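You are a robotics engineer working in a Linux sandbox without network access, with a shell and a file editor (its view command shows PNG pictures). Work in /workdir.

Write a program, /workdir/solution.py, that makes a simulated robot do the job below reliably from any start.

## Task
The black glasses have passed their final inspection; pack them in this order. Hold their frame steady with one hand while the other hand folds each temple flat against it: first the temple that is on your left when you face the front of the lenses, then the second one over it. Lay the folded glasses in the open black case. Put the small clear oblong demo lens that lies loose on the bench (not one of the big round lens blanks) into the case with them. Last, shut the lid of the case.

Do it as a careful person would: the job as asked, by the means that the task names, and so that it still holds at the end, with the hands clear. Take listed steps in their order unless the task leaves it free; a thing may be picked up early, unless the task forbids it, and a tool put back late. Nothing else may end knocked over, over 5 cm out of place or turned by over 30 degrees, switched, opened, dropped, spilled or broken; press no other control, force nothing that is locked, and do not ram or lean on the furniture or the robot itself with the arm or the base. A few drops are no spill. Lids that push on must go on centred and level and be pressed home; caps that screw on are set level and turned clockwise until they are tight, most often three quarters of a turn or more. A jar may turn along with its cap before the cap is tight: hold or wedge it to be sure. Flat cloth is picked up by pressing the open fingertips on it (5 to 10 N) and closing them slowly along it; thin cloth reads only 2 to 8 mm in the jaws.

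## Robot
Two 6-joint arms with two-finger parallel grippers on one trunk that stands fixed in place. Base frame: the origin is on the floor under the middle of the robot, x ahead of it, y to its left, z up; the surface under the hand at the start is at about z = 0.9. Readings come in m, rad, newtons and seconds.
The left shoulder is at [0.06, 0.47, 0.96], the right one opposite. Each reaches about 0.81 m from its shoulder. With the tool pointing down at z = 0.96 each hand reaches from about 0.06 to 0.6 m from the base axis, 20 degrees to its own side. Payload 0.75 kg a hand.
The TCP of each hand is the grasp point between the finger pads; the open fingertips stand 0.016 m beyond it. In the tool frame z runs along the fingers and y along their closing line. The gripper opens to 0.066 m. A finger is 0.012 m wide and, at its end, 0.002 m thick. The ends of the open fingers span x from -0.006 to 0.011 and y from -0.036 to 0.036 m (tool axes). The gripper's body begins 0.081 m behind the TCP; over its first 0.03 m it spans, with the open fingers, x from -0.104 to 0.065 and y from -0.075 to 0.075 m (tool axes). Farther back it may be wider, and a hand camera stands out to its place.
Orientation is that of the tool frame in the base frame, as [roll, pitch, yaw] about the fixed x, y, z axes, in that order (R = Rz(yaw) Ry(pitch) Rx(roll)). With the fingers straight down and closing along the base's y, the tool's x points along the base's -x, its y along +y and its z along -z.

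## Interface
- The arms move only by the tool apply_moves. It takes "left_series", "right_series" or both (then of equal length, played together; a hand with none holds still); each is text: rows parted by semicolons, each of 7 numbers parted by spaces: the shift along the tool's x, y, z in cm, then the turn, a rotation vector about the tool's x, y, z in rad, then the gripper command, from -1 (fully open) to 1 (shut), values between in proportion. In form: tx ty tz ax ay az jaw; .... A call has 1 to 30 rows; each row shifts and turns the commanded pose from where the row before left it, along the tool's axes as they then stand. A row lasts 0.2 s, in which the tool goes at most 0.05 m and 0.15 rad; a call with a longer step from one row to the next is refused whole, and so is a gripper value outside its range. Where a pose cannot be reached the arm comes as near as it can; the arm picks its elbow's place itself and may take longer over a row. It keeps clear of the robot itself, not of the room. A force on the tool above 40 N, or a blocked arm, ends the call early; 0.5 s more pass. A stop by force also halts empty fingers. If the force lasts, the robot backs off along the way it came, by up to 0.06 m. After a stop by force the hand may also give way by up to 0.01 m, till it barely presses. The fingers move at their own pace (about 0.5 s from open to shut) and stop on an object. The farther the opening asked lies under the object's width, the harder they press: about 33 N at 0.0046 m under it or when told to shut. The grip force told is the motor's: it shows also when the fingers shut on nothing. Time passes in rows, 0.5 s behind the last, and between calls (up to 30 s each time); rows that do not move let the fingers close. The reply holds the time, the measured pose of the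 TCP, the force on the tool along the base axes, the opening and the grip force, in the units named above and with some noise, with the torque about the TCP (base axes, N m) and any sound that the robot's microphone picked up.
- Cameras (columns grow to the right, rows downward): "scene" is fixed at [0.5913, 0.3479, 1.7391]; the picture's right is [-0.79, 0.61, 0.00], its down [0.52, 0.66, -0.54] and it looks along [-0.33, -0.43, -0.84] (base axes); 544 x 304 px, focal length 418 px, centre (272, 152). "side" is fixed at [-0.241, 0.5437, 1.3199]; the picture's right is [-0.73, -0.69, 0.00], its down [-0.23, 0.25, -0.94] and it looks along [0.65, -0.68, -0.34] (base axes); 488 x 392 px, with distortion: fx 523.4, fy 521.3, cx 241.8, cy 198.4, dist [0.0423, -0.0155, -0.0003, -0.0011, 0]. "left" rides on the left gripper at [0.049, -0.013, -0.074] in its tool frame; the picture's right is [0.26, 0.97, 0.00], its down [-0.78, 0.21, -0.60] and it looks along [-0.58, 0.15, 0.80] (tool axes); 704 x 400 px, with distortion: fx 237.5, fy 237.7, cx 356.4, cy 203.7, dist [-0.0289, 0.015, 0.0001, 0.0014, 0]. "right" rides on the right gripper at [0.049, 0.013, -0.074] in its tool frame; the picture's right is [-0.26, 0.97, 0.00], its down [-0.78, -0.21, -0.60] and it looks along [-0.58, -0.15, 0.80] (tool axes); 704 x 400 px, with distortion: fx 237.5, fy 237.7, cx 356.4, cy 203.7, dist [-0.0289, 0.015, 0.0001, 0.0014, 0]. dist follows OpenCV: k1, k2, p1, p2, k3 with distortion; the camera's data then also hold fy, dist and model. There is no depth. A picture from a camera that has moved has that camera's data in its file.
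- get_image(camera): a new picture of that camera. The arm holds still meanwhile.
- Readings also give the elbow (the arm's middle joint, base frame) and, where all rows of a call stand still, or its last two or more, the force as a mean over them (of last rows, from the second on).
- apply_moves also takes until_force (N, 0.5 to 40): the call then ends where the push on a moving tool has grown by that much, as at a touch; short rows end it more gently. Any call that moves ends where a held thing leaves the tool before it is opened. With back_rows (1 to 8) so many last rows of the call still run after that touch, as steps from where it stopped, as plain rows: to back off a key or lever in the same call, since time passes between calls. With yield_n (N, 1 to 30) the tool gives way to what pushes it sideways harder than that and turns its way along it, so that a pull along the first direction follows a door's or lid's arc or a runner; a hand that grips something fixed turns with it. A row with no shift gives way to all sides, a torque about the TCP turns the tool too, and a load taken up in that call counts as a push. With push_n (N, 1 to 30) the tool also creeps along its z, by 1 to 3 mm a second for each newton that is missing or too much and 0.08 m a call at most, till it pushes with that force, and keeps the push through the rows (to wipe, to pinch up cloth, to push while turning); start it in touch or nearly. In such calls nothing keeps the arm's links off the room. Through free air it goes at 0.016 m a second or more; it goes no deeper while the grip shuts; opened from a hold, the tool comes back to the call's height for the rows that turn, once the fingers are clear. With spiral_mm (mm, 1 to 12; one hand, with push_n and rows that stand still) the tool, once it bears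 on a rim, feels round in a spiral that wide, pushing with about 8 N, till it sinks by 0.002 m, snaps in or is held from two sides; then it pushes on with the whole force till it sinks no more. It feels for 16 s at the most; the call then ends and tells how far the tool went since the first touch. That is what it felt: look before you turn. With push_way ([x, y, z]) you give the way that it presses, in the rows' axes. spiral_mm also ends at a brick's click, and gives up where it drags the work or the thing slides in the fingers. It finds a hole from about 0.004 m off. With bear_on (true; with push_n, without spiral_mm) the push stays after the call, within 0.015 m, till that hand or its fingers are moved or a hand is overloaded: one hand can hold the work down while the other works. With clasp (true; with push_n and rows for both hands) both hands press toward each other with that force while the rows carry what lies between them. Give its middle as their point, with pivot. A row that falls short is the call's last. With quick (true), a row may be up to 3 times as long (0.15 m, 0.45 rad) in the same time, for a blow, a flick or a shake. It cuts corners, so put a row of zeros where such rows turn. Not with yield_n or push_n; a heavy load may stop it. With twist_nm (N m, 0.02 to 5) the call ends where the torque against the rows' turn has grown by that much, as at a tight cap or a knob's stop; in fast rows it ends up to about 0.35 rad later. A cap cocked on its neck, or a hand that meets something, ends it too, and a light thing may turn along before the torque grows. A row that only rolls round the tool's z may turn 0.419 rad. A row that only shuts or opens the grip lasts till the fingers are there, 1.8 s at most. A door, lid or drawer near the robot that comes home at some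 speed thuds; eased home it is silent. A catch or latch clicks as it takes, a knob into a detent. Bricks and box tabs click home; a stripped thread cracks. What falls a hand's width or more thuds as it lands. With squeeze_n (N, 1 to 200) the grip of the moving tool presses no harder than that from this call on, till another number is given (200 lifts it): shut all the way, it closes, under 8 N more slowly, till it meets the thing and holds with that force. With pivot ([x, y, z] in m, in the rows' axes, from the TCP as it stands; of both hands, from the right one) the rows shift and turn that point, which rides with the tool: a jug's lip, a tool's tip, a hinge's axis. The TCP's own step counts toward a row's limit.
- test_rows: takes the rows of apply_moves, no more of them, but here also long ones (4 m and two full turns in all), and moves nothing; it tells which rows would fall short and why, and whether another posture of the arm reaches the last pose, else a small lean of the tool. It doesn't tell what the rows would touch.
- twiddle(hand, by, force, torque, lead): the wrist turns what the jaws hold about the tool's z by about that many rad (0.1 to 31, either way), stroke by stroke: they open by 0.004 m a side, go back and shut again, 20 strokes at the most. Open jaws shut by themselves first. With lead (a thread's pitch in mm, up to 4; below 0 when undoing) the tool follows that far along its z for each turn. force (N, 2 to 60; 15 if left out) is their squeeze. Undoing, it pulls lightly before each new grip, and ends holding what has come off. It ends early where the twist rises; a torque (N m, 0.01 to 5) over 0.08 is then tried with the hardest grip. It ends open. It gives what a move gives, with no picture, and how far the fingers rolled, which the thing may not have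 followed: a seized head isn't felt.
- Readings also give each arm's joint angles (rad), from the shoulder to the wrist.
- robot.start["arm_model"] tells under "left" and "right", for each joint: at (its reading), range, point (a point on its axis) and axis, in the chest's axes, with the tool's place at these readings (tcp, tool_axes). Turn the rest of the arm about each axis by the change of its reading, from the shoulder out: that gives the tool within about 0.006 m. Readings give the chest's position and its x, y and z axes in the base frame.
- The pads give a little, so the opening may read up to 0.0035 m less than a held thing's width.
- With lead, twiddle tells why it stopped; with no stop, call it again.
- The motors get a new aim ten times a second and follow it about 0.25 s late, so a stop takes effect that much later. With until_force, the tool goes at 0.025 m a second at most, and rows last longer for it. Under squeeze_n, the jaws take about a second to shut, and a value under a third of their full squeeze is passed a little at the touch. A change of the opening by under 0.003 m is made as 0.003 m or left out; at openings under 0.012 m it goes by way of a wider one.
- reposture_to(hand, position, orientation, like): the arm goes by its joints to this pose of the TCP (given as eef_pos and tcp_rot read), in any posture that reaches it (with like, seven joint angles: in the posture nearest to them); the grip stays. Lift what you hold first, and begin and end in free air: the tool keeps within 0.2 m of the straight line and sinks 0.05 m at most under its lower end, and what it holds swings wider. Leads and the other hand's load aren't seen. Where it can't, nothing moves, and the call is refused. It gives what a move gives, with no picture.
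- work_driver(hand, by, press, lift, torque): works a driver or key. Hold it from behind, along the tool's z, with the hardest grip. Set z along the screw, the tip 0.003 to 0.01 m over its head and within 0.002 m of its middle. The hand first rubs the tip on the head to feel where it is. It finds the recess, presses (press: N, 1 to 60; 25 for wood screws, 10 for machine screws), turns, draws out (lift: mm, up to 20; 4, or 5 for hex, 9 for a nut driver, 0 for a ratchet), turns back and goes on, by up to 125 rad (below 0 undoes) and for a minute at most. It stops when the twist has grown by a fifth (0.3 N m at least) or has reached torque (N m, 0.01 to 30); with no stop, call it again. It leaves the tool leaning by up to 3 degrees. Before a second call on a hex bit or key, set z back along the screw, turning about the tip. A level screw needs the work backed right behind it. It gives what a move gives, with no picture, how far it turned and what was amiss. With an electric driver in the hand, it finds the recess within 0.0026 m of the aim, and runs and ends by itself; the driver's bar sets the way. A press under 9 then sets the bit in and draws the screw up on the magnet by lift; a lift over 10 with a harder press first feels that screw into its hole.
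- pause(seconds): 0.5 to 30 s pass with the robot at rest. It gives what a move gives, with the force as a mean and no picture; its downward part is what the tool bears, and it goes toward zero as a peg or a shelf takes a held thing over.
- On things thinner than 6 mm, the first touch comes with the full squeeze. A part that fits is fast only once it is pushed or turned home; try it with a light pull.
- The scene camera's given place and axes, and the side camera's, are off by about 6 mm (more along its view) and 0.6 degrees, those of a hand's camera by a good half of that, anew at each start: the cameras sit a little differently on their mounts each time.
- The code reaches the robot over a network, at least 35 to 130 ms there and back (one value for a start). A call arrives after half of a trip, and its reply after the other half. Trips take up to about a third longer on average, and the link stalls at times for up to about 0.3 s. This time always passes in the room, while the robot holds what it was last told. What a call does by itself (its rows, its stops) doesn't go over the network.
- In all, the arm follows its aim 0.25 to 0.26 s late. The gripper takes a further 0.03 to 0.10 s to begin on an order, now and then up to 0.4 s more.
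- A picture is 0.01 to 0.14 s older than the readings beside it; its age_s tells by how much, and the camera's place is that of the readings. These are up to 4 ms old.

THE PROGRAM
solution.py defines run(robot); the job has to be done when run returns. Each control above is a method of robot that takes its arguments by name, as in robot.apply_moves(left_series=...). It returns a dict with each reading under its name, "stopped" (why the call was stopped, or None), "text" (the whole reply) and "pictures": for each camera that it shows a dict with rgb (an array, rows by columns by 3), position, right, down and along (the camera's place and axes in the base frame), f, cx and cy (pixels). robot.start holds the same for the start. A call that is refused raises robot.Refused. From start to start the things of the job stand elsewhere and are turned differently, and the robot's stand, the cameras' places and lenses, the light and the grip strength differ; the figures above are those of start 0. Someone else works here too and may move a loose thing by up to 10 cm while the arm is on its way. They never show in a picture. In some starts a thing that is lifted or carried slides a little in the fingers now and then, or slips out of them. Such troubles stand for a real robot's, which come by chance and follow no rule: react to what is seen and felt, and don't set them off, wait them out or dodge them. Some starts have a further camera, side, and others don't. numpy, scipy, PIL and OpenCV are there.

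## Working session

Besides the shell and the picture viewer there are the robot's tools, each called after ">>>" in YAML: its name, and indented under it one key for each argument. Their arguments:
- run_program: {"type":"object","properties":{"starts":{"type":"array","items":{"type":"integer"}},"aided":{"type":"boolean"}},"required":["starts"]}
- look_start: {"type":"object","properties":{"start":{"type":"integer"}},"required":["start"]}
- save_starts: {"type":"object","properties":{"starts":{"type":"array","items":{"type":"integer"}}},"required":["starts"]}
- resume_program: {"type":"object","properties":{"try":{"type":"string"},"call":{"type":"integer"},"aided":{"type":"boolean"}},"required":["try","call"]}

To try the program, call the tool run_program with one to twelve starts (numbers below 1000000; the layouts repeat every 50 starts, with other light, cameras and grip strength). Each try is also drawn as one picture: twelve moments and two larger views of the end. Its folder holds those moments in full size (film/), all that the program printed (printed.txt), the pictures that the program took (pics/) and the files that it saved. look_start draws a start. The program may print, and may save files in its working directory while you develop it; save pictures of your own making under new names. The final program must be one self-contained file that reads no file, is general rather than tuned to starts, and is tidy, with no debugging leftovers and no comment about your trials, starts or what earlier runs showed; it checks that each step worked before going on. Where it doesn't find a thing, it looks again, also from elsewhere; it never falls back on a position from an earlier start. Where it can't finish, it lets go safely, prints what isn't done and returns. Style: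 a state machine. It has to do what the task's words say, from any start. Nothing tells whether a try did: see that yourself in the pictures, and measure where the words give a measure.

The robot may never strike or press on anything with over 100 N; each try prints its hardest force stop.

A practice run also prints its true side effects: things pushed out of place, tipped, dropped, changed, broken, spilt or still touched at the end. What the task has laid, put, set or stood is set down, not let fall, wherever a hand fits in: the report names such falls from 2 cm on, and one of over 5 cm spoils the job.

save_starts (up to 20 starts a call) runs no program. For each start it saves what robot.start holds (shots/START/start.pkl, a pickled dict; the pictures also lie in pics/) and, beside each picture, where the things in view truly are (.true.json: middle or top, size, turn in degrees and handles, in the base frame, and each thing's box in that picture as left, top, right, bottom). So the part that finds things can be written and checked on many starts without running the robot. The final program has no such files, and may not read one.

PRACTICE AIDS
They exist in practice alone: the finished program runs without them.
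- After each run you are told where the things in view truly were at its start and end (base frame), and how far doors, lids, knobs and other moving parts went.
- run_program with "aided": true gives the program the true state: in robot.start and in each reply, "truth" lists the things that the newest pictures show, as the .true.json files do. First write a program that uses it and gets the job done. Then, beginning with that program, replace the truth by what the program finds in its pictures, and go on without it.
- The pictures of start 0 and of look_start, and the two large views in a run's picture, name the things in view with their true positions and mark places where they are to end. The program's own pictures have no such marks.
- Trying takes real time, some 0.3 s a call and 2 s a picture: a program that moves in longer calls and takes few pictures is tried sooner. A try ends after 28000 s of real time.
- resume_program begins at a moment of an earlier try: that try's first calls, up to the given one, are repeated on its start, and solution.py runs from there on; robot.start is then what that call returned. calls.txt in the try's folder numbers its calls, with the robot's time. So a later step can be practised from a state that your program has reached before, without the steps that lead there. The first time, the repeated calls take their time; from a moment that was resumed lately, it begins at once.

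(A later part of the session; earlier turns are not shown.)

```bash
cd /workdir/dev; cat parts/p7_skills*
```

```text
# ---------------------------------------------------------------- what the hands do

# Where the left hand looks from at first, mirrored for the right one:
# x, y, z, yaw, pitch, roll and the fingers' opening.
SURVEY = [(0.26, 0.09, 1.10, 40, -20, -20, WIDEST), (0.27, 0.07, 1.08, 70, 0, -40, 0.0),
          (0.25, 0.30, 1.07, 40, -10, -40, WIDEST), (0.36, 0.25, 1.14, 50, -20, -40, WIDEST),
          (0.25, 0.30, 1.07, 0, -20, -10, 0.0), (0.32, 0.20, 1.05, -30, 10, 10, WIDEST),
          (0.37, 0.12, 1.10, -50, -10, -10, WIDEST), (0.28, 0.25, 1.09, -110, -10, 30, 0.0)]


class Hands:
    """The robot's skills. Each checks its own outcome, and raises Setback where that is not right."""

    def __init__(self, body):
        self.body = body
        self.plan = None
        self.tracked = False  # whether the latest look bore a thing's place out
        self.exits = {}    # by arm: the pose that leads away from what it is at
        self.missing = {}  # by kind: how a thing lay before it went from its place

    # ---- getting about

    def nearest(self, place):
        return self.body.left if place[1] > -0.02 else self.body.right

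    def travel(self, arm, joints, opening=WIDEST):
        self.draw_back(arm)
        load = self.plan.held.get(arm)
        if load is None:
            arm.opening = opening
        path = self.plan.space(arm, max(arm.width, arm.opening), load=load).route(joints)
        self.body.follow({arm: path}, rest=2)

    def draw_back(self, arm):
        if arm in self.exits:
            self.body.glide(arm, [self.exits.pop(arm)], step=0.012)

    def park(self, arm):
        if np.abs(arm.joints - self.plan.home(arm)).max() > 0.05:
            self.travel(arm, self.plan.home(arm))

    # ---- seeing

    def survey(self):
        """Look the bench over with both hands, calibrate, and find the things."""
        views = []
        for x, y, z, yaw, pitch, roll, opening in SURVEY:
            pose = frame(rx(rad(roll)) @ ry(rad(pitch)) @ rz(rad(yaw)) @ DOWN, [x, y, z])
            paths = {}
            for arm, goal in zip(self.body.arms, (pose, MIRROR @ pose @ MIRROR)):
                arm.opening = opening
                paths[arm] = arm.swing(arm.joints, arm.solve(goal), 0.04, 0.13)
            self.body.follow(paths, rest=2)
            views += [self.body.look(arm) for arm in self.body.arms]
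        if calibrate(self.body.arms, views) < 100:
            raise Setback("the pictures of the bench do not agree")
        self.plan = Planner(self.body, Room(views))
        for kind in (Case, Glasses, Lens):
            thing = search(kind(np.eye(4), kind.AS_FOUND).shapes(), views, (0.42, 0.0), (0.26, 0.5), 20)
            if thing.seen:
                self.plan.note(thing)
            else:
                self.missing[kind] = thing
        self.plan.room.leave_out(self.plan.things.values())

    def look_round(self, arm, points, count):
        other = self.body.other(arm)
        if other not in self.plan.held:
            self.park(other)
        views = []
        for joints in self.plan.viewpoints(arm, points, count):
            self.travel(arm, joints)
            views.append(self.body.look(arm))
        return views

    def lose(self, thing, why):
        self.plan.things.pop(type(thing), None)
        self.plan.packed.pop(type(thing), None)
        self.missing[type(thing)] = thing
        raise Setback(f"lost track of the {thing.NAME}: {why}")

    def track(self, kind, views):
        """Fit a thing anew; the newest view has to show it where it was."""
        before = self.plan.things[kind]
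        thing = before.fit(views, kind.RESTING)
        newest = thing.placed(thing.pose).judge(views[-1:])
        if not newest.seen:
            moved = search(before.shapes(), views[-1:], before.pose[:2, 3], 0.12)
            if moved.seen and moved.merit > newest.merit + 10 and moved.off(thing) > 0.01:
                self.lose(moved, "seen elsewhere")
            if newest.probes > 40 and newest.support < 0.6 * kind.CONVINCING:
                self.lose(before, "not seen in place")
        self.tracked = thing.seen
        if thing.seen:
            self.plan.note(thing)
        return self.plan.things[kind]

    def inspect(self, arm, kind, count):
        views = self.look_round(arm, self.plan.things[kind].points(), count)
        if not views:
            raise Blocked(f"there is no clear view of the {kind.NAME}")
        self.track(kind, views)
        return views

    def find(self, kind):
        """Look for a thing where it was last, and then all over the bench."""
        plan, last = self.plan, self.missing[kind]
        case = plan.things.get(Case)
        grid = floor_plan(plan.room.edge + np.array([0.08, 0.22]), np.arange(-0.4, 0.41, 0.16), BENCH)
        places = sorted(grid.reshape(-1, 3), key=lambda place: norm(place - last.middle()))
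        for place in [np.append(last.middle()[:2], BENCH)] + places:
            views = self.look_round(self.nearest(place),
                                    place + floor_plan([-0.08, 0.08], [-0.08, 0.08], 0).reshape(-1, 3), 3)
            if not views:
                continue
            thing = search(last.shapes(any_way=True), views, place[:2], 0.15)
            if case and norm(case.middle() - place) < 0.15:
                fallen = search(last.perches(), views, case.middle()[:2], 0.08, 3, kind.PACKED)
                thing = best([thing, fallen]) if fallen.support > 1.15 * kind.CONVINCING else thing
            if thing.seen:
                del self.missing[kind]
                (plan.note_packed if case and thing.ready and case.holds(thing) else plan.note)(thing)
                return
        raise Setback(f"the {kind.NAME} cannot be found")

    def refit_load(self, arm, view):
        """Measure how the held thing sits in the fingers."""
        load = self.plan.held[arm]
        if arm.width < 0.8 * self.plan.grips[arm].widths[0]:
            self.slipped(arm)
        firm, slid = (load.fit([view.from_frame(view.tool)], spread, 20) for spread in (load.HELD, load.SLID))
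        if slid.seen and slid.merit > 1.15 * firm.merit + 2:
            self.plan.held[arm] = slid

    def slipped(self, arm):
        thing = self.plan.in_hand(arm)
        del self.plan.held[arm]
        self.lose(thing, "slipped out of the fingers")

    # ---- taking up and setting down

    def close_in(self, arm, aim, measure, opening=WIDEST, drop=None):
        """Go to the last stop before the pose that aim() gives, measuring on the way."""
        self.travel(arm, arm.solve(self.plan.way_in(arm, aim(), drop)[0]), opening)
        views = [self.body.look(arm)]
        measure(views)
        for _ in range(3):
            stop = self.plan.way_in(arm, aim(), drop)[1]
            self.body.glide(arm, [stop], within=0.002)
            views.append(self.body.look(arm))
            measure(views)
            if apart(stop, self.plan.way_in(arm, aim(), drop)[1])[0] < 0.006:
                break
        self.exits[arm] = self.plan.way_in(arm, aim(), drop)[1]
        return aim()

    def grasp(self, arm, grip):
        self.body.jaws(arm, 0.0, grip.squeeze)
        width = arm.width
        if not grip.widths[0] < width < grip.widths[1]:
            self.body.glide(arm, [shifted(arm.pose, 2 * grip.press * UP)])
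            self.body.jaws(arm, grip.opening)
            raise Setback(f"the grip has missed: the fingers stopped {width * 1000:.0f} mm apart")

    def pick(self, arm, kind, grip):
        plan = self.plan
        self.park(self.body.other(arm))
        plan.handicap(arm, grip.pose, 1)
        pose = self.close_in(arm, lambda: plan.things[kind].pose @ grip.pose,
                             lambda views: self.track(kind, views), grip.opening)
        if not self.tracked:
            self.lose(plan.things[kind], "not made out from close by")
        if grip.press:
            self.body.glide(arm, [backed(pose, 0.008)], step=0.008, within=0.002)
            self.body.glide(arm, [shifted(pose, -grip.press * UP)], step=0.005, free=False)
        else:
            self.body.glide(arm, [pose], step=0.008, within=0.002)
        self.grasp(arm, grip)
        plan.held[arm] = plan.things.pop(kind).placed(inverse(grip.pose))
        plan.grips[arm] = grip
        self.draw_back(arm)
        self.refit_load(arm, self.body.look(arm))
        plan.handicap(arm, grip.pose, -1)

    def put(self, arm, place, measure, press, opening, drop=None):
        """Set the held thing down with the pose that place() gives."""
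        plan = self.plan

        def measure_both(views):
            self.refit_load(arm, views[-1])
            measure(views)

        pose = self.close_in(arm, lambda: place() @ inverse(plan.held[arm].pose), measure_both, drop=drop)
        self.body.glide(arm, [shifted(pose, 0.008 * UP)], step=0.008, within=0.002)
        self.body.glide(arm, [shifted(pose, -press * UP)], step=0.004, free=False)
        thing = plan.in_hand(arm)
        self.body.jaws(arm, opening)
        del plan.held[arm]
        plan.note(thing)
        self.draw_back(arm)

    def set_down(self, arm, spot):
        self.plan.handicap(arm, spot.pose, 1)
        self.put(arm, lambda: spot.pose, lambda views: None, 0.002, self.plan.grips[arm].opening)
        self.track(type(spot), [self.body.look(arm)])

    def stow(self, arm, berth, drop):
        """Lay what an arm holds in the case."""
        plan = self.plan
        kind = type(plan.held[arm])
        plan.handicap(arm, berth, 1)
        self.put(arm, lambda: plan.things[Case].pose @ berth, lambda views: self.track(Case, views),
                 0.0015, 0.018 if kind is Glasses else WIDEST, drop)
        plan.note_packed(plan.things[kind])

    def check_packed(self, arm):
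        """See that the things in the case lie in it."""
        plan = self.plan
        views = self.inspect(arm, Case, 3)
        for kind in list(plan.packed):
            thing = plan.things[kind].settle(views, kind.PACKED, 8 if kind is Glasses else 40)
            if not (thing.seen and plan.things[Case].holds(thing)):
                self.lose(thing, "not seen in the case")
            plan.note_packed(thing)

    # ---- folding

    def temple_angle(self, holder, temple):
        """Measure a temple's angle with the camera of the hand that holds the glasses."""
        view = self.body.look(holder)
        load, view = self.plan.held[holder], view.from_frame(view.tool)
        angle = load.swung(temple, 0).fit([view], load.HELD, 20).temple_shown(view, temple)
        self.plan.held[holder] = load.swung(temple, angle)
        return angle

    def fold(self, holder, temple):
        """Sweep a temple round with the free hand's shut fingers until it is seen to lie flat."""
        body, plan = self.body, self.plan
        arm = body.other(holder)
        self.refit_load(holder, body.look(holder))
        start = self.temple_angle(holder, temple) - rad(15)
        slant = plan.slant(holder, holder.joints, plan.held[holder], temple, -0.006)[0]
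        if slant is None:
            raise Setback("the free hand cannot reach the temple")
        offset = np.eye(4)  # from the holding arm's reckoning to the other one's

        def push(angle):
            return offset @ plan.in_hand(holder).pose @ temple_push(temple, angle, slant)

        self.travel(arm, arm.solve(backed(push(start), 0.05)), 0.0)
        seen = plan.in_hand(holder).fit([body.look(arm)], [0.005] * 3 + [0.02] * 3 + [0.02] * 2, 20)
        if seen.seen:
            offset = seen.pose @ inverse(plan.in_hand(holder).pose)
        self.exits[arm] = backed(push(start), 0.05)
        body.glide(arm, [push(start)], within=0.002)
        aim, reached = FOLDED[temple] - rad(10), 0.0
        for _ in range(5):
            self.exits[arm] = shifted(push(aim), 0.04 * plan.in_hand(holder).pose[:3, 1])
            body.glide(arm, [push(angle) for angle in np.linspace(start, aim, int((aim - start) / 0.1) + 2)[1:]],
                       free=False)
            before, reached = reached, self.temple_angle(holder, temple) or aim  # the fingers may hide it
            short = FOLDED[temple] - reached
            if not rad(0.7) < short < rad(30) or reached - before < 0.4 * (aim - start):
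                break
            start, aim = aim, aim + max(short, rad(3))
        self.draw_back(arm)
        self.temple_angle(holder, temple)
        if not plan.held[holder].folded(temple):
            raise Setback("the temple does not lie flat")

    # ---- the lid

    def measure_lid(self):
        """Measure the lid's angle, and the case's place with it."""
        case = self.plan.things[Case]
        views = self.look_round(self.body.left, case.points(), 3)
        seen = best(case.bent([angle]).settle(views, Case.PUSHED, 3) for angle in np.linspace(0, Case.OPEN, 12))
        if not seen.seen:
            self.lose(case, "not seen in place")
        shut = seen.angles[0] < rad(12 if self.body.clicked else 3)
        self.plan.note(seen.bent([0.0]) if shut else seen)

    def turn_lid(self, grip, goal):
        """Take the lid by its edge and bring it to an angle, with the case on its bottom."""
        arm, plan = self.body.left, self.plan
        self.park(self.body.right)
        plan.handicap(arm, grip.pose, 1)

        def way():
            case = plan.things[Case]
            return [lid @ grip.pose for lid in case.lid_frames(case.standing(*goal), 10)]

        self.close_in(arm, lambda: way()[0], lambda views: self.track(Case, views), grip.opening)
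        self.body.glide(arm, way()[:1], step=0.008, within=0.002)
        self.grasp(arm, grip)
        try:
            self.body.glide(arm, way()[1:], step=0.008, free=False)
            plan.note(plan.things[Case].standing(*goal))
        finally:
            self.exits[arm] = arm.in_reach(backed(arm.pose, 0.045))
            self.body.jaws(arm, grip.opening)
        self.draw_back(arm)

    def push(self, sweep):
        """Take the shut fingers through a sweep on the case."""
        arm = self.body.left
        self.park(self.body.right)
        axes = self.plan.push_axes(sweep)
        self.body.clicked = False
        self.close_in(arm, lambda: sweep(axes)[2], lambda views: self.track(Case, views), 0.0, 0.04)
        self.body.glide(arm, sweep(axes)[2:3], step=0.01, within=0.002)
        try:
            self.body.glide(arm, sweep(axes)[3:], step=0.008, free=False)
        finally:
            self.exits[arm] = arm.in_reach(shifted(arm.pose, 0.04 * UP))
        self.draw_back(arm)
```

```bash
cd /workdir/dev; cat parts/p6_planner*
```

```text
# ---------------------------------------------------------------- where the hands go

AMPLE = 0.012  # slack beyond which one way is as good as another
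SAG = 0.01     # a hand may hang this far below its path
LEFT_TEMPLE, RIGHT_TEMPLE = 0, 1
FOLDED = Glasses.FOLDED
Grip = collections.namedtuple("Grip", "pose opening squeeze press widths")
Errand = collections.namedtuple("Errand", "arm grip spot")  # with a spot, the thing is only to be moved there


def at_tips(axes, point):
    """The tool's pose that has these axes and puts the fingertips at a point."""
    return frame(axes, point - axes @ TIPS)


def frame_grips(any_way=False):
    """Pinches on one lens of the glasses; unless any way will do, the camera has the temples in view."""
    for lean, side, flip in itertools.product(rad([0, 12, -12, 24, -24, 34, -34]), (-1, 1), (-1, 1)):
        if any_way or flip == side:
            axes = rz(side * rad(5)) @ ry(lean) @ rz(np.pi * (flip < 0)) @ DOWN
            tips = [side * 0.035, -0.0012, 0.012] + 0.01 * axes[:, 2]
            yield Grip(at_tips(axes, tips), 0.034, 200, 0.0, (0.0035, 0.0105))


def lens_grips(any_way=False):
    """Grips on the lens's edge, with the fingertips on the bench; along it, unless any way will do."""
    for lean, quarter in itertools.product(rad([0, 10, -10, 20, -20, 30, -30]), range(4)):
        # A leaning finger meets the thin lens with its lower corner only, so that is what is aimed.
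        tips = [-np.clip(0.024 * lean, -0.0085, 0.0085), 0, 0.0067 * np.sin(abs(lean)) - 0.0022]
        pose = frame(rz(quarter * np.pi / 2)) @ at_tips(ry(lean) @ DOWN, tips)
        if quarter % 2:
            yield Grip(pose, WIDEST, 14, 0.0035, (0.0475, 0.0545))
        elif any_way:
            yield Grip(pose, 0.052, 14, 0.0035, (0.0275, 0.0345))


def grips_on(thing, any_way=False):
    return (frame_grips if type(thing) is Glasses else lens_grips)(any_way)


def temple_push(temple, angle, slant):
    """In the glasses' frame: shut fingertips against the outer side of a temple at this angle."""
    side = 1 if temple == RIGHT_TEMPLE else -1
    tips = Glasses.HINGE * [side, 1, 1] + rz(side * angle) @ [side * 0.008, 0.085, 0]
    return at_tips(rz(-side * slant[0]) @ rx(-slant[1]) @ rz(np.pi / 2) @ DOWN, tips)


def lid_grips():
    """In the lid's frame: pinches on the wall at its free edge, with one finger slanting down to its floor."""
    for slant, cant, roll in itertools.product(
            rad([45, 24, 14, 60, 75, 90]), rad([0, 15, -15, 27, -27, 36, -36]), (0, np.pi)):
        across, along = rx(slant) @ UP, rx(slant) @ [0, 1, 0]
        width = np.array([0, -0.001, 0.014]) @ across
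        depth = 0.012 / np.sin(slant) - 0.005 * abs(cant)
        tips = [0, -0.03, Case.HINGE[2]] + depth * along + width / 2 * across
        pose = at_tips(rx(np.pi / 2 + slant) @ ry(cant) @ rz(roll) @ DOWN, tips)
        yield Grip(pose, 0.034, 15, 0.0, (0.0015, 0.019))


def lid_push(case, angle, axes):
    """Shut fingertips on the lid's back at this angle; as it turns, they slide a little toward its hinge."""
    out, back = (np.interp(angle, rad([0, 35, 70]), mm) / 1000 for mm in ([51, 53, 60], [19, 22, 26]))
    return case.pose @ at_tips(axes, Case.HINGE + rx(-angle) @ [0, -out, back])


class Space:
    """What an arm has to keep clear of. Fingers and load may touch the bench and the work, if there is any."""

    def __init__(self, arm, room, width, other, things, work=(), load=None):
        self.arm, self.room, self.width, self.other, self.at_work = arm, room, width, other, len(work) > 0
        far = [np.full((1, 3), 9.0)]
        self.aside = cKDTree(np.vstack(far + [thing.points() + rise * UP for thing in things for rise in (0, SAG)]))
        self.all = cKDTree(np.vstack([self.aside.data] + [thing.points() for thing in work]))
        self.load = np.zeros((0, 3)) if load is None else load.points()[::3]

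    def slack(self, joints):
        """By how much the arm at these joint angles could be off without harm."""
        reach = 0.15 * leeway(joints)
        if reach < 0:
            return reach
        balls = self.arm.balls(joints, self.width)
        load = np.column_stack([carry(self.arm.forward(joints), self.load), np.full(len(self.load), 0.003)])
        ends, rest = np.vstack([load, balls[:FINGERS]]), balls[FINGERS:]
        wary = rest if self.at_work else np.vstack([ends, rest])
        return min(reach,
                   (wary[:, 2] - wary[:, 3]).min() - BENCH,
                   self.room.clearance(wary).min(),
                   self.room.clearance(ends).min() + 0.032,
                   gap(wary, self.other) - 0.015,
                   gap(ends, self.other[FINGERS:]) - 0.01,
                   (self.all.query(rest[:, :3])[0] - rest[:, 3]).min() - 0.004,
                   (self.aside.query(ends[:, :3])[0] - ends[:, 3]).min())

    def finger_room(self, pose):
        """How far the fingers are from all things, the work included."""
        fingers = self.arm.balls(self.arm.solve(pose), self.width)[:FINGERS]
        return (self.all.query(fingers[:, :3])[0] - fingers[:, 3]).min()

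    def least(self, path, bound=-0.01):
        """The least slack along a path of joint angles; it gives up once that is under a bound."""
        least = AMPLE
        for joints in path:
            least = min(least, self.slack(joints))
            if least <= bound:
                break
        return least

    def along(self, poses, bound=-0.01):
        """The least slack on straight lines through poses."""
        way = poses[:1] + [pose for a, b in zip(poses, poses[1:]) for pose in straight(a, b, 0.04, 0.3)]
        path = self.arm.trace(way)
        reach = 0.15 * min(map(leeway, path))
        return reach if reach <= bound else self.least(path, bound)

    def detours(self, start, goal):
        """Places to go by: none at first, then higher and higher ones, then any."""
        yield []
        for rise in (0.025, 0.05, 0.08, 0.12):
            over = [self.arm.solve(self.arm.in_reach(shifted(self.arm.forward(end), rise * UP)))
                    for end in (start, goal)]
            yield from (over[:1], over[1:], over)
        chance = np.random.default_rng(0)
        for scale in np.linspace(0.1, 0.6, 150):
            aside = scale * chance.normal([0, -0.7, 0.3, 0, 0, 0], [0.7, 0.5, 0.7, 0.7, 0.7, 1])
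            yield [start + (goal - start) * t + aside for t in np.sort(chance.uniform(size=2))]

    def route(self, goal):
        """A clear path of joint angles from where the arm is."""
        start = self.arm.joints
        enough = min(AMPLE, self.slack(start), self.slack(goal)) - 0.002

        def options():
            for vias in self.detours(start, goal):
                yield [joints for a, b in zip([start] + vias, vias + [goal]) for joints in self.arm.swing(a, b)]

        return choose(options(), self.least, f"way for the {self.arm.side} arm", enough, min(enough, 0) - 0.006)


def rate(options, slack, enough=AMPLE, least=0.0):
    """The first option with enough slack, or else the one with the most over the least; and its slack."""
    found = None, -1.0
    for option in options:
        value = slack(option, least)
        if value >= enough:
            return option, AMPLE
        if value > least:
            found, least = (option, value), value
    return found


def choose(options, slack, what, enough=AMPLE, least=0.0):
    found = rate(options, slack, enough, least)[0]
    if found is None:
        raise Blocked(f"there is no clear {what}")
    return found


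class Planner:
    """Knows where the things are, and works out grips and poses that keep clear of everything else."""

    def __init__(self, body, room):
        self.body, self.room = body, room
        self.things = {}  # by kind: what lies on the bench or in the case
        self.held = {}    # by arm: what it holds, in the tool's frame
        self.grips = {}   # by arm: its latest grip
        self.packed = {}  # by kind: what lies in the case, in the case's frame
        self.attempts = collections.Counter()  # by arm and pose: what has been tried in vain

    def note(self, thing):
        """Take a new measurement; what lies in the case goes with it."""
        self.things[type(thing)] = thing
        if type(thing) is Case:
            self.things.update({kind: inside.placed(thing.pose @ inside.pose) for kind, inside in self.packed.items()})

    def note_packed(self, thing):
        self.note(thing)
        self.packed[type(thing)] = thing.placed(inverse(self.things[Case].pose) @ thing.pose)

    def handicap(self, arm, pose, more=0):
        """The slack that counts against a grip or a berth for the attempts made with it."""
        key = arm, pose.round(3).tobytes()
        self.attempts[key] += more
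        return 0.005 * self.attempts[key]

    def space(self, arm, width, work=(), load=None, without=(), other=None):
        """The arm's space, with some things taken as work and some kinds left out."""
        partner = self.body.other(arm)
        things = list(self.things.values())
        if other is None:
            other = partner.balls(partner.joints, partner.width)
            if partner in self.held:
                things.append(self.in_hand(partner))
        left_out = {type(thing) for thing in [*work, load]} | set(without)
        return Space(arm, self.room, width, other, [thing for thing in things if type(thing) not in left_out],
                     work, load)

    def in_hand(self, arm):
        return self.held[arm].placed(arm.pose @ self.held[arm].pose)

    def home(self, arm):
        return arm.solve(frame(DOWN, [0.24, np.sign(arm.shoulder[1]) * 0.36, BENCH + 0.19]))

    def aside(self, arm):
        """The other arm's balls as it waits for this one to do its work."""
        partner = self.body.other(arm)
        return partner.balls(self.home(partner), WIDEST)

    @staticmethod
    def way_in(arm, pose, drop=None):
        """Two stops before a pose, and the pose. The last stretch is a drop, or else along the fingers."""
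        low = arm.in_reach(backed(pose, 0.03) if drop is None else shifted(pose, drop * UP))
        return [arm.in_reach(backed(low, 0.05)), low, pose]

    def viewpoints(self, arm, points, count):
        """Joint angles from which the hand's camera has these points in clear view, from different sides."""
        space = self.space(arm, WIDEST, load=self.held.get(arm))
        target, options = points.mean(0), []
        for bearing, tilt, roll, distance in itertools.product(
                rad(np.arange(0, 360, 45)), rad([12, 35]), rad(np.arange(0, 360, 45)), (0.2, 0.26)):
            axes = rz(bearing) @ ry(tilt) @ rz(roll) @ DOWN
            camera = target - distance * axes @ unit(np.array([-0.24, 0, 1]))
            pose = frame(axes, camera - axes @ arm.mount[:3, 3])
            joints = arm.solve(pose)
            if pose[2, 3] > BENCH + 0.11 and leeway(joints) > 0.1 and camera[2] - target[2] > 0.7 * distance:
                _, down, ahead = carry(inverse(pose @ arm.mount), points).T
                hidden = np.mean(np.abs(down / ahead + 0.5) > 0.33)  # out of the strip above the fingers
                beyond_edge = arm in self.held and pose[0, 3] < self.room.edge + 0.04
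                options.append((joints, camera, hidden + beyond_edge))
        last, cameras = arm.joints, []
        for _ in range(count):
            options.sort(key=lambda option: np.abs(option[0] - last).sum() + 6 * option[2])
            for joints, camera, _ in options:
                if all(norm(camera - used) > 0.08 for used in cameras) and space.slack(joints) > AMPLE:
                    last = joints
                    cameras.append(camera)
                    yield joints
                    break

    # ---- taking things up and passing them on

    def grip_slack(self, arm, thing, grip, bound):
        way = self.way_in(arm, thing.pose @ grip.pose)
        if min(leeway(arm.solve(pose)) for pose in way) < 0:
            return -1.0
        space = self.space(arm, grip.opening, [thing], other=self.aside(arm))
        return space.along(way, bound) - self.handicap(arm, grip.pose)

    def packing_grips(self, arm, thing):
        """The grips in which a hand could have a thing folded and then stow it, each with its slack."""
        rated = []
        for grip in grips_on(thing):
            load = thing.placed(inverse(grip.pose))
            slack = self.stowage(arm, load)[1]
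            if slack > 0 and not thing.ready:
                slack = min(slack, self.station(arm, load)[1])
            if slack > 0:
                rated.append((Errand(arm, grip, None), slack))
        return rated

    def fetch(self, thing, rated, least=0.0):
        """The best of these rated errands for a thing as it lies, and its slack."""
        def slack(option, bound):
            errand, most = option
            return most if most <= bound else min(most, self.grip_slack(errand.arm, thing, errand.grip, bound))

        option, value = rate(rated, slack, AMPLE * 2 / 3, least)
        return (option[0], min(option[1], value)) if option else (None, value)

    def spots(self, thing):
        """Free places for a thing between the arms."""
        others = cKDTree(np.vstack([[[9.0, 9.0]]] + [other.points()[:, :2] for other in self.things.values()
                                                     if type(other) is not type(thing)]))
        shape = thing.lying(np.eye(3), BENCH)
        for x, y, yaw in itertools.product(self.room.edge + np.arange(0.04, 0.24, 0.02),
                                           np.arange(-0.2, 0.21, 0.02), rad(np.arange(0, 360, 20))):
            spot = shape.placed(frame(rz(yaw), [x, y, 0]) @ shape.pose)
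            points = spot.points()[::2]
            if self.room.bears(points) and others.query(points[:, :2])[0].min() > 0.025:
                yield spot

    def relay(self, thing, takes, thens):
        """The errand, from the first rated ones, that leaves a thing where one of the second ones fits it."""
        def bother(spot):
            stretch = max(norm(spot.pose[:3, 3] - arm.shoulder) for arm in self.body.arms)
            inside = min(spot.points()[:, 0].min() - self.room.edge, 0.05)
            return stretch - inside + 0.01 * apart(spot.pose, thing.pose)[1]

        takes = [take for take in takes if take[1] > 0]
        most = min(max((slack for _, slack in rated), default=0.0) for rated in (takes, thens))
        found, least = None, 0.0
        for spot in sorted(self.spots(thing), key=bother) if most > 0 else ():
            then = self.fetch(spot, thens, least)[1]
            if then > least:
                errand, slack = self.fetch(spot, takes, least)
                if errand:
                    found, least = errand._replace(spot=spot), min(slack, then)
                if least >= most - 0.002:
                    break
        return found, least - 0.002

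    def errands(self, thing):
        """Rated ways to take a thing: to pack it at once, to move it first, or to fold it and then move it."""
        def takes(any_way):
            return [(Errand(arm, grip, None), self.grip_slack(arm, thing, grip, 0.0))
                    for arm in self.body.arms[::-1] for grip in grips_on(thing, any_way)]

        thens = []
        for arm in self.body.arms:
            thens.append(self.packing_grips(arm, thing))
            yield self.fetch(thing, thens[-1])
        for then in thens:
            yield self.relay(thing, takes(any_way=True), then)
        if not thing.ready:
            folded = thing.bent(FOLDED)
            holds = [(errand, min(slack, self.station(errand.arm, thing.placed(inverse(errand.grip.pose)))[1]))
                     for errand, slack in takes(any_way=False) if slack > 0]
            for arm in self.body.arms:
                yield self.relay(folded, holds, self.packing_grips(arm, folded))

    def errand(self, thing):
        return choose(self.errands(thing), lambda rated, _: rated[1], f"way to take the {thing.NAME}", AMPLE / 2)[0]

    def free_spot(self, arm, wanted=None):
        """Where an arm can set its load down: at the wanted spot, or else near it."""
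        load = self.held[arm]
        near = (wanted or self.in_hand(arm)).middle()

        def spots():
            yield from [load.placed(wanted.pose)] if wanted else []
            yield from sorted(self.spots(load), key=lambda spot: norm(spot.middle() - near))

        def slack(spot, bound):
            space = self.space(arm, self.grips[arm].opening, [spot], other=self.aside(arm))
            way = self.way_in(arm, spot.pose @ inverse(load.pose))
            return space.along(way, bound) - self.handicap(arm, spot.pose)

        return choose(spots(), slack, f"spot for the {load.NAME}", 0.0, -0.005)

    # ---- folding

    def slant(self, holder, joints, load, temple, least=0.0):
        """How the free hand is best slanted to fold a temple of what the other holds, and its slack."""
        pose = holder.forward(joints) @ load.pose
        done = Glasses(pose, FOLDED * [1, temple == RIGHT_TEMPLE])
        space = self.space(self.body.other(holder), 0.0, [done], other=holder.balls(joints, 0.007))

        def slack(slant, bound):
            poses = [pose @ temple_push(temple, angle, slant) for angle in rad([-15, 15, 45, 70, 95])]
            return space.along([backed(poses[0], 0.05), *poses, shifted(poses[-1], 0.04 * pose[:3, 1])], bound)

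        return rate(itertools.product(rad([22, 32, 12]), rad([82, 70])), slack, AMPLE / 3, least)

    def station(self, holder, load):
        """The joint angles at which an arm best holds the glasses up for the other one, and the slack."""
        spaces = [self.space(holder, 0.007, load=load.bent(FOLDED * share), other=self.aside(holder))
                  for share in (0, 0.5, 1)]
        side = np.sign(holder.shoulder[1])

        def slack(joints, bound):
            least = min(space.slack(joints) for space in spaces)
            for temple in (LEFT_TEMPLE, RIGHT_TEMPLE):
                if least > bound:
                    least = min(least, self.slant(holder, joints, load, temple, bound)[1])
            return least

        poses = (frame(rz(np.pi / 2 + side * yaw) @ rx(rad(38)), [self.room.edge + x, side * y, BENCH + z])
                 for z, x, y, yaw in itertools.product((0.05, 0.07, 0.1, 0.13), (0.09, 0.06), (0.02, -0.02, 0.06),
                                                       rad([65, 50, 80, 35])))
        return rate((holder.solve(pose @ inverse(load.pose)) for pose in poses), slack, AMPLE * 2 / 3)

    # ---- packing

    def berths(self, load):
        """Where a thing may lie in the case, in the case's frame, and the drop that leads there."""
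        if type(load) is Glasses:
            for tilt, side in itertools.product(rad([0, 8, -8, 15, -15]), (1, -1)):
                stood = load.bent(FOLDED).lying(rz(np.pi * (side < 0)) @ rx(tilt), Case.FLOOR)
                yield shifted(stood.pose, [0, -0.011 * side, 0]), 0.04
            return
        under = carry(inverse(self.things[Case].pose), self.things[Glasses].points())
        under = under[np.abs(under[:, 0]) < 0.04]
        tops = {y: under[np.abs(under[:, 1] - y) < 0.02, 2].max(initial=Case.FLOOR)
                for y in (0.0, 0.006, -0.006, 0.012, -0.012)}
        y = min(tops, key=lambda y: round(tops[y] / 0.01))
        for tilt, side in itertools.product(rad([0, 10, -10, 20, -20]), (1, -1)):
            yield frame(rz(np.pi * (side < 0)) @ rx(tilt), [0, y, tops[y] + 0.011]), 0.035

    def stowage(self, arm, load, least=0.0):
        """The best berth for what an arm holds, with its drop, and the slack."""
        case = self.things[Case]
        glasses = type(load) is Glasses
        space = self.space(arm, 0.018 if glasses else WIDEST, [case] if glasses else [case, self.things[Glasses]],
                           load.bent(FOLDED) if glasses else load, without=self.packed, other=self.aside(arm))

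        def slack(berth, bound):
            way = self.way_in(arm, case.pose @ berth[0] @ inverse(load.pose), berth[1])
            beside = space.finger_room(way[-1]) + (0.006 if glasses else -0.002)
            return beside if beside <= bound else min(beside, space.along(way, bound)) - self.handicap(arm, berth[0])

        return rate(self.berths(load), slack, AMPLE * 2 / 3, least)

    # ---- the lid

    def lid_turn(self, goals):
        """A grip on the lid and the first goal that it reaches: an angle, and a shift of the case."""
        arm, case = self.body.left, self.things[Case]
        space = self.space(arm, 0.034, [case], without=self.packed, other=self.aside(arm))
        for least, goal in itertools.product((0.004, 0.0), goals):
            frames = case.lid_frames(case.standing(*goal), 5)

            def slack(grip, bound):
                poses = [lid @ grip.pose for lid in frames]
                way = self.way_in(arm, poses[0]) + poses[1:] + [arm.in_reach(backed(poses[-1], 0.045))]
                return space.along(way, bound) - self.handicap(arm, grip.pose)

            grip = rate(lid_grips(), slack, least=least)[0]
            if grip is not None:
                return grip, goal
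        return None

    def lid_sweep(self, axes):
        """The poses that push the lid over: down behind it, and then along its arc."""
        case = self.things[Case]
        poses = [lid_push(case, angle, axes) for angle in np.linspace(case.angles[0], rad(3), 10)]
        behind = shifted(poses[0], case.pose[:3, :3] @ rx(-case.angles[0]) @ [0, 0, 0.016])
        return self.way_in(self.body.left, behind, 0.04) + poses

    def rim_sweep(self, axes):
        """The poses that right a tipped case: down behind its raised front rim, and then along the rim's arc."""
        case = self.things[Case]
        stood = case.standing(Case.OPEN).pose
        rim = [carry(between(case.pose, stood, share), [0, -0.022, Case.HINGE[2]]) for share in np.linspace(0, 1, 8)]
        poses = [at_tips(stood[:3, :3] @ axes, point - 0.012 * UP) for point in rim]
        return self.way_in(self.body.left, shifted(poses[0], 0.012 * stood[:3, 1]), 0.035) + poses

    def push_axes(self, sweep):
        """The tool's axes, in the case's frame, for a sweep with the shut fingers."""
        arm = self.body.left
        space = self.space(arm, 0.0, [self.things[Case]], without=self.packed, other=self.aside(arm))
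        options = (rx(lean) @ ry(cant) @ rz(roll) @ DOWN for lean, cant, roll in itertools.product(
            rad([0, -12, 10, 20, -22, 30]), rad([0, 20, -20, 35, -35]), rad([0, 180, 90, 270])))
        return choose(options, lambda axes, bound: space.along(sweep(axes), bound), "way to push on the case")
```

```bash
cd /workdir/dev; cat parts/p5_things*
```

```text
# ---------------------------------------------------------------- the things, and fitting them to pictures

class Thing:
    """A known shape with a pose and hinge angles. In the pictures, its cue is lower than around it."""

    def __init__(self, pose, angles=()):
        self.pose, self.angles = pose, np.array(angles, float)
        self.support, self.probes = 0.0, 0

    @property
    def merit(self):
        return (self.support - 0.2) * self.probes

    @property
    def seen(self):
        return self.support > self.CONVINCING and self.probes > 30

    @property
    def ready(self):
        """Whether it can go into the case as it is."""
        return True

    def points(self):
        return carry(self.pose, self.shape())

    def middle(self):
        return self.points().mean(0)

    def off(self, other):
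        """How far this outline lies from another one."""
        return np.percentile(cKDTree(other.points()).query(self.points())[0], 90)

    def shapes(self, any_way=False):
        """The ways that it is likely to lie on the bench, or else all that it can."""
        return [self.lying(np.eye(3), BENCH)]

    def perches(self):
        """The ways that it can lie once it has fallen into or onto the case."""
        return [self.lying(rx(tilt), BENCH + rise) for tilt, rise in itertools.product(self.TILTS, self.RISES)]

    def wires(self):
        """The points that show as lines."""
        return self.points()

    @classmethod
    def lines(cls, view):
        """How much each pixel looks like a line of this thing."""
        cue = cv2.GaussianBlur(cls.cue(view).astype(np.float32), (0, 0), 0.7)
        dip = cv2.morphologyEx(cue, cv2.MORPH_BLACKHAT, np.ones((cls.LINE, cls.LINE), np.uint8))
        return cls.strength(dip, cue + dip)

    @classmethod
    def strength(cls, step, around):
        """From 0 to 1: how clear an edge a step in the cue makes; less will do in the shade."""
        return np.minimum(step / np.minimum(cls.CONTRAST, 0.3 * np.abs(around) + 5), 1)

    def changed(self, by):
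        """A copy that is shifted, turned about its middle and bent at its hinges."""
        pose = frame(turn(by[3:6]) @ self.pose[:3, :3], self.pose[:3, 3] + by[:3])
        return type(self)(pose, self.angles + by[6:])

    def placed(self, pose):
        return type(self)(pose, self.angles)

    def bent(self, angles):
        return type(self)(self.pose, angles)

    def lying(self, axes, level):
        """A copy with these axes that rests on a surface, over the origin."""
        lowest = (self.shape() @ axes[2]).min() - self.SKIN
        return self.placed(frame(axes, [0, 0, level - lowest]))

    def wire_edges(self, view, pixels, strands, girth):
        """Both edges of thin parts: point numbers, outward normals, half widths in pixels."""
        index = np.concatenate(strands)
        along = unit(np.vstack([np.gradient(pixels[strand], axis=0) for strand in strands]))
        normal = along[:, ::-1] * [1, -1]
        across = normal @ view.pose[:3, :2].T @ self.pose[:3, :3]
        half = norm(across * girth, axis=1) * view.focal[0] / np.maximum(view.depth(self.points()[index]), 0.02)
        return np.tile(index, 2), np.vstack([normal, -normal]), np.tile(half, 2)

    def feel(self, view, shifts):
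        """For the shape's edges in view: how well the picture shows an edge at each sideways shift."""
        points = self.points()
        pixels = view.project(points)
        index, normal, half = self.edges(view, pixels)
        seen = view.sees(points[index])
        index, normal, half = index[seen], normal[seen], half[seen, None]

        def profile(offset):
            at = pixels[index, None] + normal[:, None] * (shifts + offset)[..., None]
            return sample(view.layer(self.cue), at)

        inner = np.where(half > 0, np.maximum(half - 1.3, 0), -1.3)
        around = profile(half + 1.3)
        step = np.maximum(np.nan_to_num(around - profile(inner)), 0)
        crest = (step / (ndimage.maximum_filter1d(step, 9, axis=1) + 1e-6)) ** 4
        return index, normal, self.strength(step, np.nan_to_num(around)) ** 2 * crest

    def settle(self, views, spread, tries):
        """The best of several fits, begun from poses scattered within the spread."""
        scatter = np.random.default_rng(0).normal(size=(tries, len(spread))) * np.sign(np.arange(tries))[:, None]
        return best(self.changed(by * spread).fit(views, spread, 10) for by in scatter)

    def judge(self, views):
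        """Count the edges that are in view, and the share that the pictures bear out beyond chance."""
        edges = np.vstack([self.feel(view, np.arange(-8, 8.1, 0.5))[2] for view in views])
        inside, on, outside = (edges[:, first:first + 7].max(1).sum() for first in (2, 13, 24))
        self.support, self.probes = (on - min(inside, outside)) / (len(edges) + 5), len(edges)
        return self

    def fit(self, views, spread, reach=14):
        """The thing moved, within a spread for each freedom, until its edges lie on those pictured."""
        spread = np.array(spread, float)
        by = np.zeros(len(spread))
        for span in (reach, max(reach / 2, 5), 4):
            shifts = np.arange(-span, span + 0.1, 0.5)
            now = self.changed(by)
            nudged = np.array([self.changed(by + nudge).points() for nudge in np.diag(spread * 0.01)])
            slopes, edges = [], []
            for view in views:
                index, normal, edge = now.feel(view, shifts)
                moved = view.project(nudged[:, index]) - view.project(now.points()[index])
                slopes.append((moved * normal).sum(2).T / 0.01)
                edges.append(edge)
            slopes, edges = np.vstack(slopes), np.vstack(edges)
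            step = np.zeros(len(spread))
            for blur in np.geomspace(span / 2, span / 6, 14):
                pull = edges * np.exp(-0.5 * ((shifts - (slopes @ step)[:, None]) / blur) ** 2)
                total = pull.sum(1) + 1e-9
                weighted = slopes.T * (total / (total + 0.6) / (1.5 + 0.5 * blur ** 2))
                step = np.linalg.solve(weighted @ slopes + np.eye(len(spread)),
                                       weighted @ (pull @ shifts / total) - by / spread)
            by = by + step * spread
        return self.changed(by).judge(views)


def mirrored(points):
    return points * [-1, 1, 1]


class Glasses(Thing):
    """x runs along the front, y toward the temples' ends, z away from the brow line."""

    NAME, CONTRAST, LINE, CONVINCING, SKIN = "glasses", 40, 17, 0.42, 0.002
    RESTING = [0.006, 0.006, 0.003, 0.02, 0.02, 0.08, 0.01, 0.01]
    PACKED = [0.005, 0.005, 0.003, 0.06, 0.06, 0.08, 0.003, 0.003]
    HELD = [0.0004, 0.001, 0.0004, 0.015, 0.005, 0.015, 0.02, 0.02]  # these two in the tool's axes
    SLID = [0.004, 0.001, 0.005, 0.015, 0.08, 0.015, 0.01, 0.01]
    TILTS, RISES = rad([0, 30, -30, 60, -60, 90, -90, 180]), (0.004, 0.02)
    AS_FOUND, FOLDED = [0, 0], rad([89, 85])  # the second temple comes to rest on the first
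    RIM = curve([[9.7, -10.6], [12.2, 1.4], [15.8, 12.4], [25.4, 17.0], [39.4, 16.7], [55.5, 15.5],
                 [62.7, 6.9], [65.4, -5.8], [64.0, -14.2], [49.6, -16.5], [35.2, -15.9], [18.5, -15.6]], 32, True)
    RIM = np.column_stack([RIM[:, 0], 1.642 * RIM[:, 0] ** 2 + 0.0135 * RIM[:, 1] - 0.0066, RIM[:, 1]])
    BRIDGE = np.array([[x, -0.0065, -0.0122] for x in (-0.004, 0, 0.004)])
    TEMPLE = curve([[70.0, 5.9, -12.4], [71.4, 30.4, -12.9], [72.4, 54.5, -13.5], [72.3, 81.1, -14.2],
                    [70.0, 103.5, -13.8], [68.0, 115.3, -9.9], [65.3, 130.1, -2.4], [62.7, 143.1, 5.2]], 24)
    HINGE = np.array([0.067, 0.0055, -0.013])
    STRANDS = np.split(np.arange(115), [32, 64, 67, 91])
    LINKS = np.concatenate([strand[:-1] for strand in STRANDS])
    GIRTH = np.array([[2.45, 2.4, 2.45]] * 64 + [[5.5, 2.4, 5.5]] * 3
                     + 2 * [[2.4, 2.4, height] for height in (5.2, 4.0, 3.5) for _ in range(8)]) / 1000

    @staticmethod
    def cue(view):
        return 2.0 * view.rgb[..., 1] - view.rgb[..., 0]

    @property
    def ready(self):
        return self.folded(0) and self.folded(1)

    def folded(self, temple):
        return self.angles[temple] > self.FOLDED[temple] - rad(5)

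    def swung(self, temple, angle):
        return self.bent(np.where(np.arange(2) == temple, angle, self.angles))

    def temple_shown(self, view, temple):
        """The angle of a temple that a view bears out best; 0 where it does not show the temple."""
        shifts = np.arange(-4, 4.1, 0.5)

        def gain(angle):
            index, _, edges = self.swung(temple, angle).feel(view, shifts)
            hits = (edges * np.exp(-0.5 * (shifts / 2.5) ** 2)).max(1)[np.isin(index, self.STRANDS[3 + temple])]
            return (hits - 0.3).sum()

        angle = max(np.arange(0, self.FOLDED[temple] + 0.005, rad(0.5)), key=gain)
        return angle if gain(angle) > 2 else 0.0

    def shape(self):
        first, second = (carry(about(rz(angle), self.HINGE), self.TEMPLE) for angle in self.angles)
        return np.vstack([mirrored(self.RIM), self.RIM, self.BRIDGE, mirrored(first), second])

    def edges(self, view, pixels):
        """The edges of the wires, where they do not run into one another."""
        index, normal, half = self.wire_edges(view, pixels, self.STRANDS, self.GIRTH)
        beside = pixels[index] + normal * (half[:, None] + 2)
        first, run = pixels[self.LINKS], pixels[self.LINKS + 1] - pixels[self.LINKS]
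        along = np.clip(((beside[:, None] - first) * run).sum(2) / ((run ** 2).sum(1) + 1e-9), 0, 1)
        free = (norm(beside[:, None] - first - along[..., None] * run, axis=2) > half[self.LINKS] + 0.5).all(1)
        return index[free], normal[free], half[free]


class Lens(Thing):
    """The demo lens; only its pale edge shows. x runs along it."""

    NAME, CONTRAST, LINE, CONVINCING, SKIN = "demo lens", 12, 7, 0.37, 0.0025
    RESTING = [0.005, 0.005, 0.002, 0.015, 0.015, 0.15]
    PACKED = [0.006, 0.006, 0.005, 0.3, 0.3, 0.2]
    HELD = [0.0002, 0.0002, 0.0002, 0.01, 0.01, 0.01]
    SLID = [0.006, 0.002, 0.003, 0.1, 0.3, 0.2]
    TILTS, RISES = rad([0, 25]), (0.004, 0.014, 0.024, 0.034)
    AS_FOUND = []
    HALF = [[25.3, 0, 0], [24.3, 9.1, 0], [13.6, 15.3, 0], [0, 15.7, 0], [-13.6, 15.3, 0], [-24.3, 9.1, 0]]
    EDGE = curve(HALF + [[-x, -y, z] for x, y, z in HALF], 40, True)

    @staticmethod
    def cue(view):
        return view.rgb[..., 0] - 2.0 * view.rgb[..., 2]

    def shape(self):
        return self.EDGE

    def edges(self, view, pixels):
        return self.wire_edges(view, pixels, [np.arange(len(self.EDGE))], 0.0007)


class Case(Thing):
    """Two shells. x runs along them, y toward the hinge; the origin is halfway up the lower one."""

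    NAME, CONTRAST, LINE, CONVINCING, SKIN = "case", 30, 17, 0.4, 0.0
    RESTING = [0.006, 0.006, 0.003, 0.015, 0.015, 0.08, 0.04]
    HALF = [[24.4, -34.5], [45.7, -35.7], [64.4, -32.4], [79.5, -23.5], [85, -11.1], [85.5, 1], [83.7, 12.9],
            [75, 24], [59.4, 30.9], [40.4, 33.8]]
    RIM = curve([[0, -32.6]] + HALF + [[0, 34.6]] + [[-x, y] for x, y in HALF[::-1]], 56, True)
    FLAP = (RIM[:, 1] > 0) & (np.abs(RIM[:, 0]) < 0.042)  # the lining covers the rim at the hinge
    HINGE = np.array([0, 0.038, 0.015])
    FLOOR, OPEN = -0.012, rad(138)
    AS_FOUND = [OPEN]
    PUSHED = [0.01, 0.01, 0.0005, 0.005, 0.005, 0.12, 0.06]
    # Rings of each shell: height from the rim, and the share of the rim's length and width.
    BASE = [(0, 1, 1), (-0.005, 1.01, 1.03), (-0.016, 1.005, 0.99), (-0.026, 0.945, 0.9), (-0.03, 0.85, 0.6)]
    LID = [(0, 1, 1.01), (0.0065, 1, 1.01), (0.014, 0.96, 0.94), (0.017, 0.82, 0.66), (0.0185, 0.5, 0.3)]
    cue = staticmethod(green)

    def shell(self, rings):
        return np.vstack([np.column_stack([self.RIM * [x, y], np.full(len(self.RIM), self.HINGE[2] + z)])
                          for z, x, y in rings])

    def shape(self):
        return np.vstack([self.shell(self.BASE), carry(about(rx(-self.angles[0]), self.HINGE), self.shell(self.LID))])

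    def shapes(self, any_way=False):
        tipped = self.bent([self.OPEN]).lying(rx(self.OPEN - np.pi), BENCH)
        angles = np.linspace(0, self.OPEN, 7) if any_way else self.angles
        return [self.bent([angle]).lying(np.eye(3), BENCH) for angle in angles] + [tipped]

    @property
    def tipped(self):
        return self.pose[2, 2] < np.cos(rad(15))

    def standing(self, angle, shift=0.0):
        """The case rolled onto its bottom and shifted along its y, with the lid at an angle."""
        heel = np.array([0, 0.028, self.FLOOR])
        stood = self.bent([0.0]).lying(rz(heading(self.pose)), self.points()[:, 2].min()).pose
        by = carry(self.pose, heel) - carry(stood, heel - [0, shift, 0])
        return Case(shifted(stood, by * [1, 1, 0]), [angle])

    def lid_frames(self, goal, count):
        """The frames of the lid on its way to where it is on another case."""
        return [between(self.pose, goal.pose, share) @ about(rx(-angle), self.HINGE) for share, angle in
                zip(np.linspace(0, 1, count), np.linspace(self.angles[0], goal.angles[0], count))]

    def holds(self, thing):
        """Whether a thing lies within the lower shell, low enough for the lid to shut."""
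        inside = carry(inverse(self.pose), thing.points())
        rim = self.RIM.astype(np.float32)
        out = max(-cv2.pointPolygonTest(rim, (x, y), True) for x, y, _ in inside)
        return out < 0.004 and inside[:, 2].max() < self.HINGE[2] + 0.017

    def wires(self):
        return self.points().reshape(2, -1, 3)[:, :len(self.RIM)].reshape(-1, 3)

    def edges(self, view, pixels):
        """The outline of the two shells, and the inner edge of each rim that the camera looks into."""
        points = self.points()
        shells = np.split(np.arange(len(points)), 2)
        rims = [shell[:len(self.RIM)] for shell in shells]
        shells = [shell[view.depth(points[shell]) > 0.02] for shell in shells]
        found = [(np.zeros(0, int), np.zeros((0, 2)), np.zeros(0))]
        if min(map(len, shells)) < 60:
            return found[0]
        hulls = [shell[cv2.convexHull(pixels[shell].astype(np.float32), returnPoints=False)[:, 0]] for shell in shells]
        for own, other, rim, shell in zip(hulls, hulls[::-1], rims, shells):
            def outward(loop):
                normal = unit(np.roll(pixels[loop], -1, 0) - np.roll(pixels[loop], 1, 0))[:, ::-1] * [1, -1]
                return normal * np.sign((normal * (pixels[loop] - pixels[loop].mean(0))).sum())

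            def beyond(loop):
                cover = pixels[other].astype(np.float32)
                return np.array([-cv2.pointPolygonTest(cover, tuple(p), True) for p in pixels[loop]])

            shown = beyond(own) > 0
            found.append((own[shown], outward(own)[shown], np.zeros(shown.sum())))
            middle = points[rim].mean(0)
            if unit(middle - points[shell].mean(0)) @ unit(view.pose[:3, 3] - middle) > 0.35:
                half = 0.0012 * view.focal[0] / np.maximum(view.depth(points[rim]), 0.02)
                shown = (beyond(rim) > 2) & ~self.FLAP
                found.append((rim[shown], -outward(rim)[shown], half[shown]))
        return [np.concatenate(column) for column in zip(*found)]


def best(things):
    return max(things, key=lambda thing: thing.merit)


def search(shapes, views, middle, reach, count=5, spread=None):
    """The best fit of these shapes, which stand over the origin, within reach of a place."""
    cell, rung = 0.003, 0.004
    xs, ys = (np.arange(at - far, at + far, cell) for at, far in zip(middle, np.broadcast_to(reach, 2)))
    rim = int(0.17 / cell)
    slices, peaks = {}, []

    def evidence(height):
        if height not in slices:
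            plan = floor_plan(xs[0] + cell * np.arange(-rim, len(xs) + rim),
                              ys[0] + cell * np.arange(-rim, len(ys) + rim), height * rung)
            seen = np.array([np.where(view.depth(plan) > 0.02,
                                      sample(view.layer(shapes[0].lines), view.project(plan)), np.nan)
                             for view in views])
            mean = (np.nansum(seen, 0) / (np.isfinite(seen).sum(0) + 1)).astype(np.float32)
            slices[height] = cv2.GaussianBlur(mean, (0, 0), 0.7) - cv2.GaussianBlur(mean, (0, 0), 3)
        return slices[height]

    yaws = np.arange(72) * np.pi / 36
    for shape in shapes:
        score = np.zeros((len(yaws), len(xs), len(ys)), np.float32)
        for layer, yaw in zip(score, yaws):
            cells = np.round(shape.wires() @ rz(yaw).T / [cell, cell, rung]).astype(int) + [rim, rim, 0]
            for i, j, height in cells:
                layer += evidence(height)[i:i + len(xs), j:j + len(ys)]
        tops = np.argwhere(score == ndimage.maximum_filter(score, 7, mode=("wrap", "nearest", "nearest")))
        for k, i, j in tops[np.argsort(-score[tuple(tops.T)])[:count]]:
            peaks.append(shape.placed(frame(rz(yaws[k]), [xs[i], ys[j], 0]) @ shape.pose))

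    def rank(fit):
        thing, height = fit
        resting = np.exp(-((thing.pose[2, 3] - height) / 0.018) ** 2)
        return (thing.support * resting - thing.CONVINCING) * np.sqrt(thing.probes) if thing.probes > 30 else -np.inf

    return max(((thing.fit(views, spread or thing.RESTING, 8), thing.pose[2, 3]) for thing in peaks), key=rank)[0]
```

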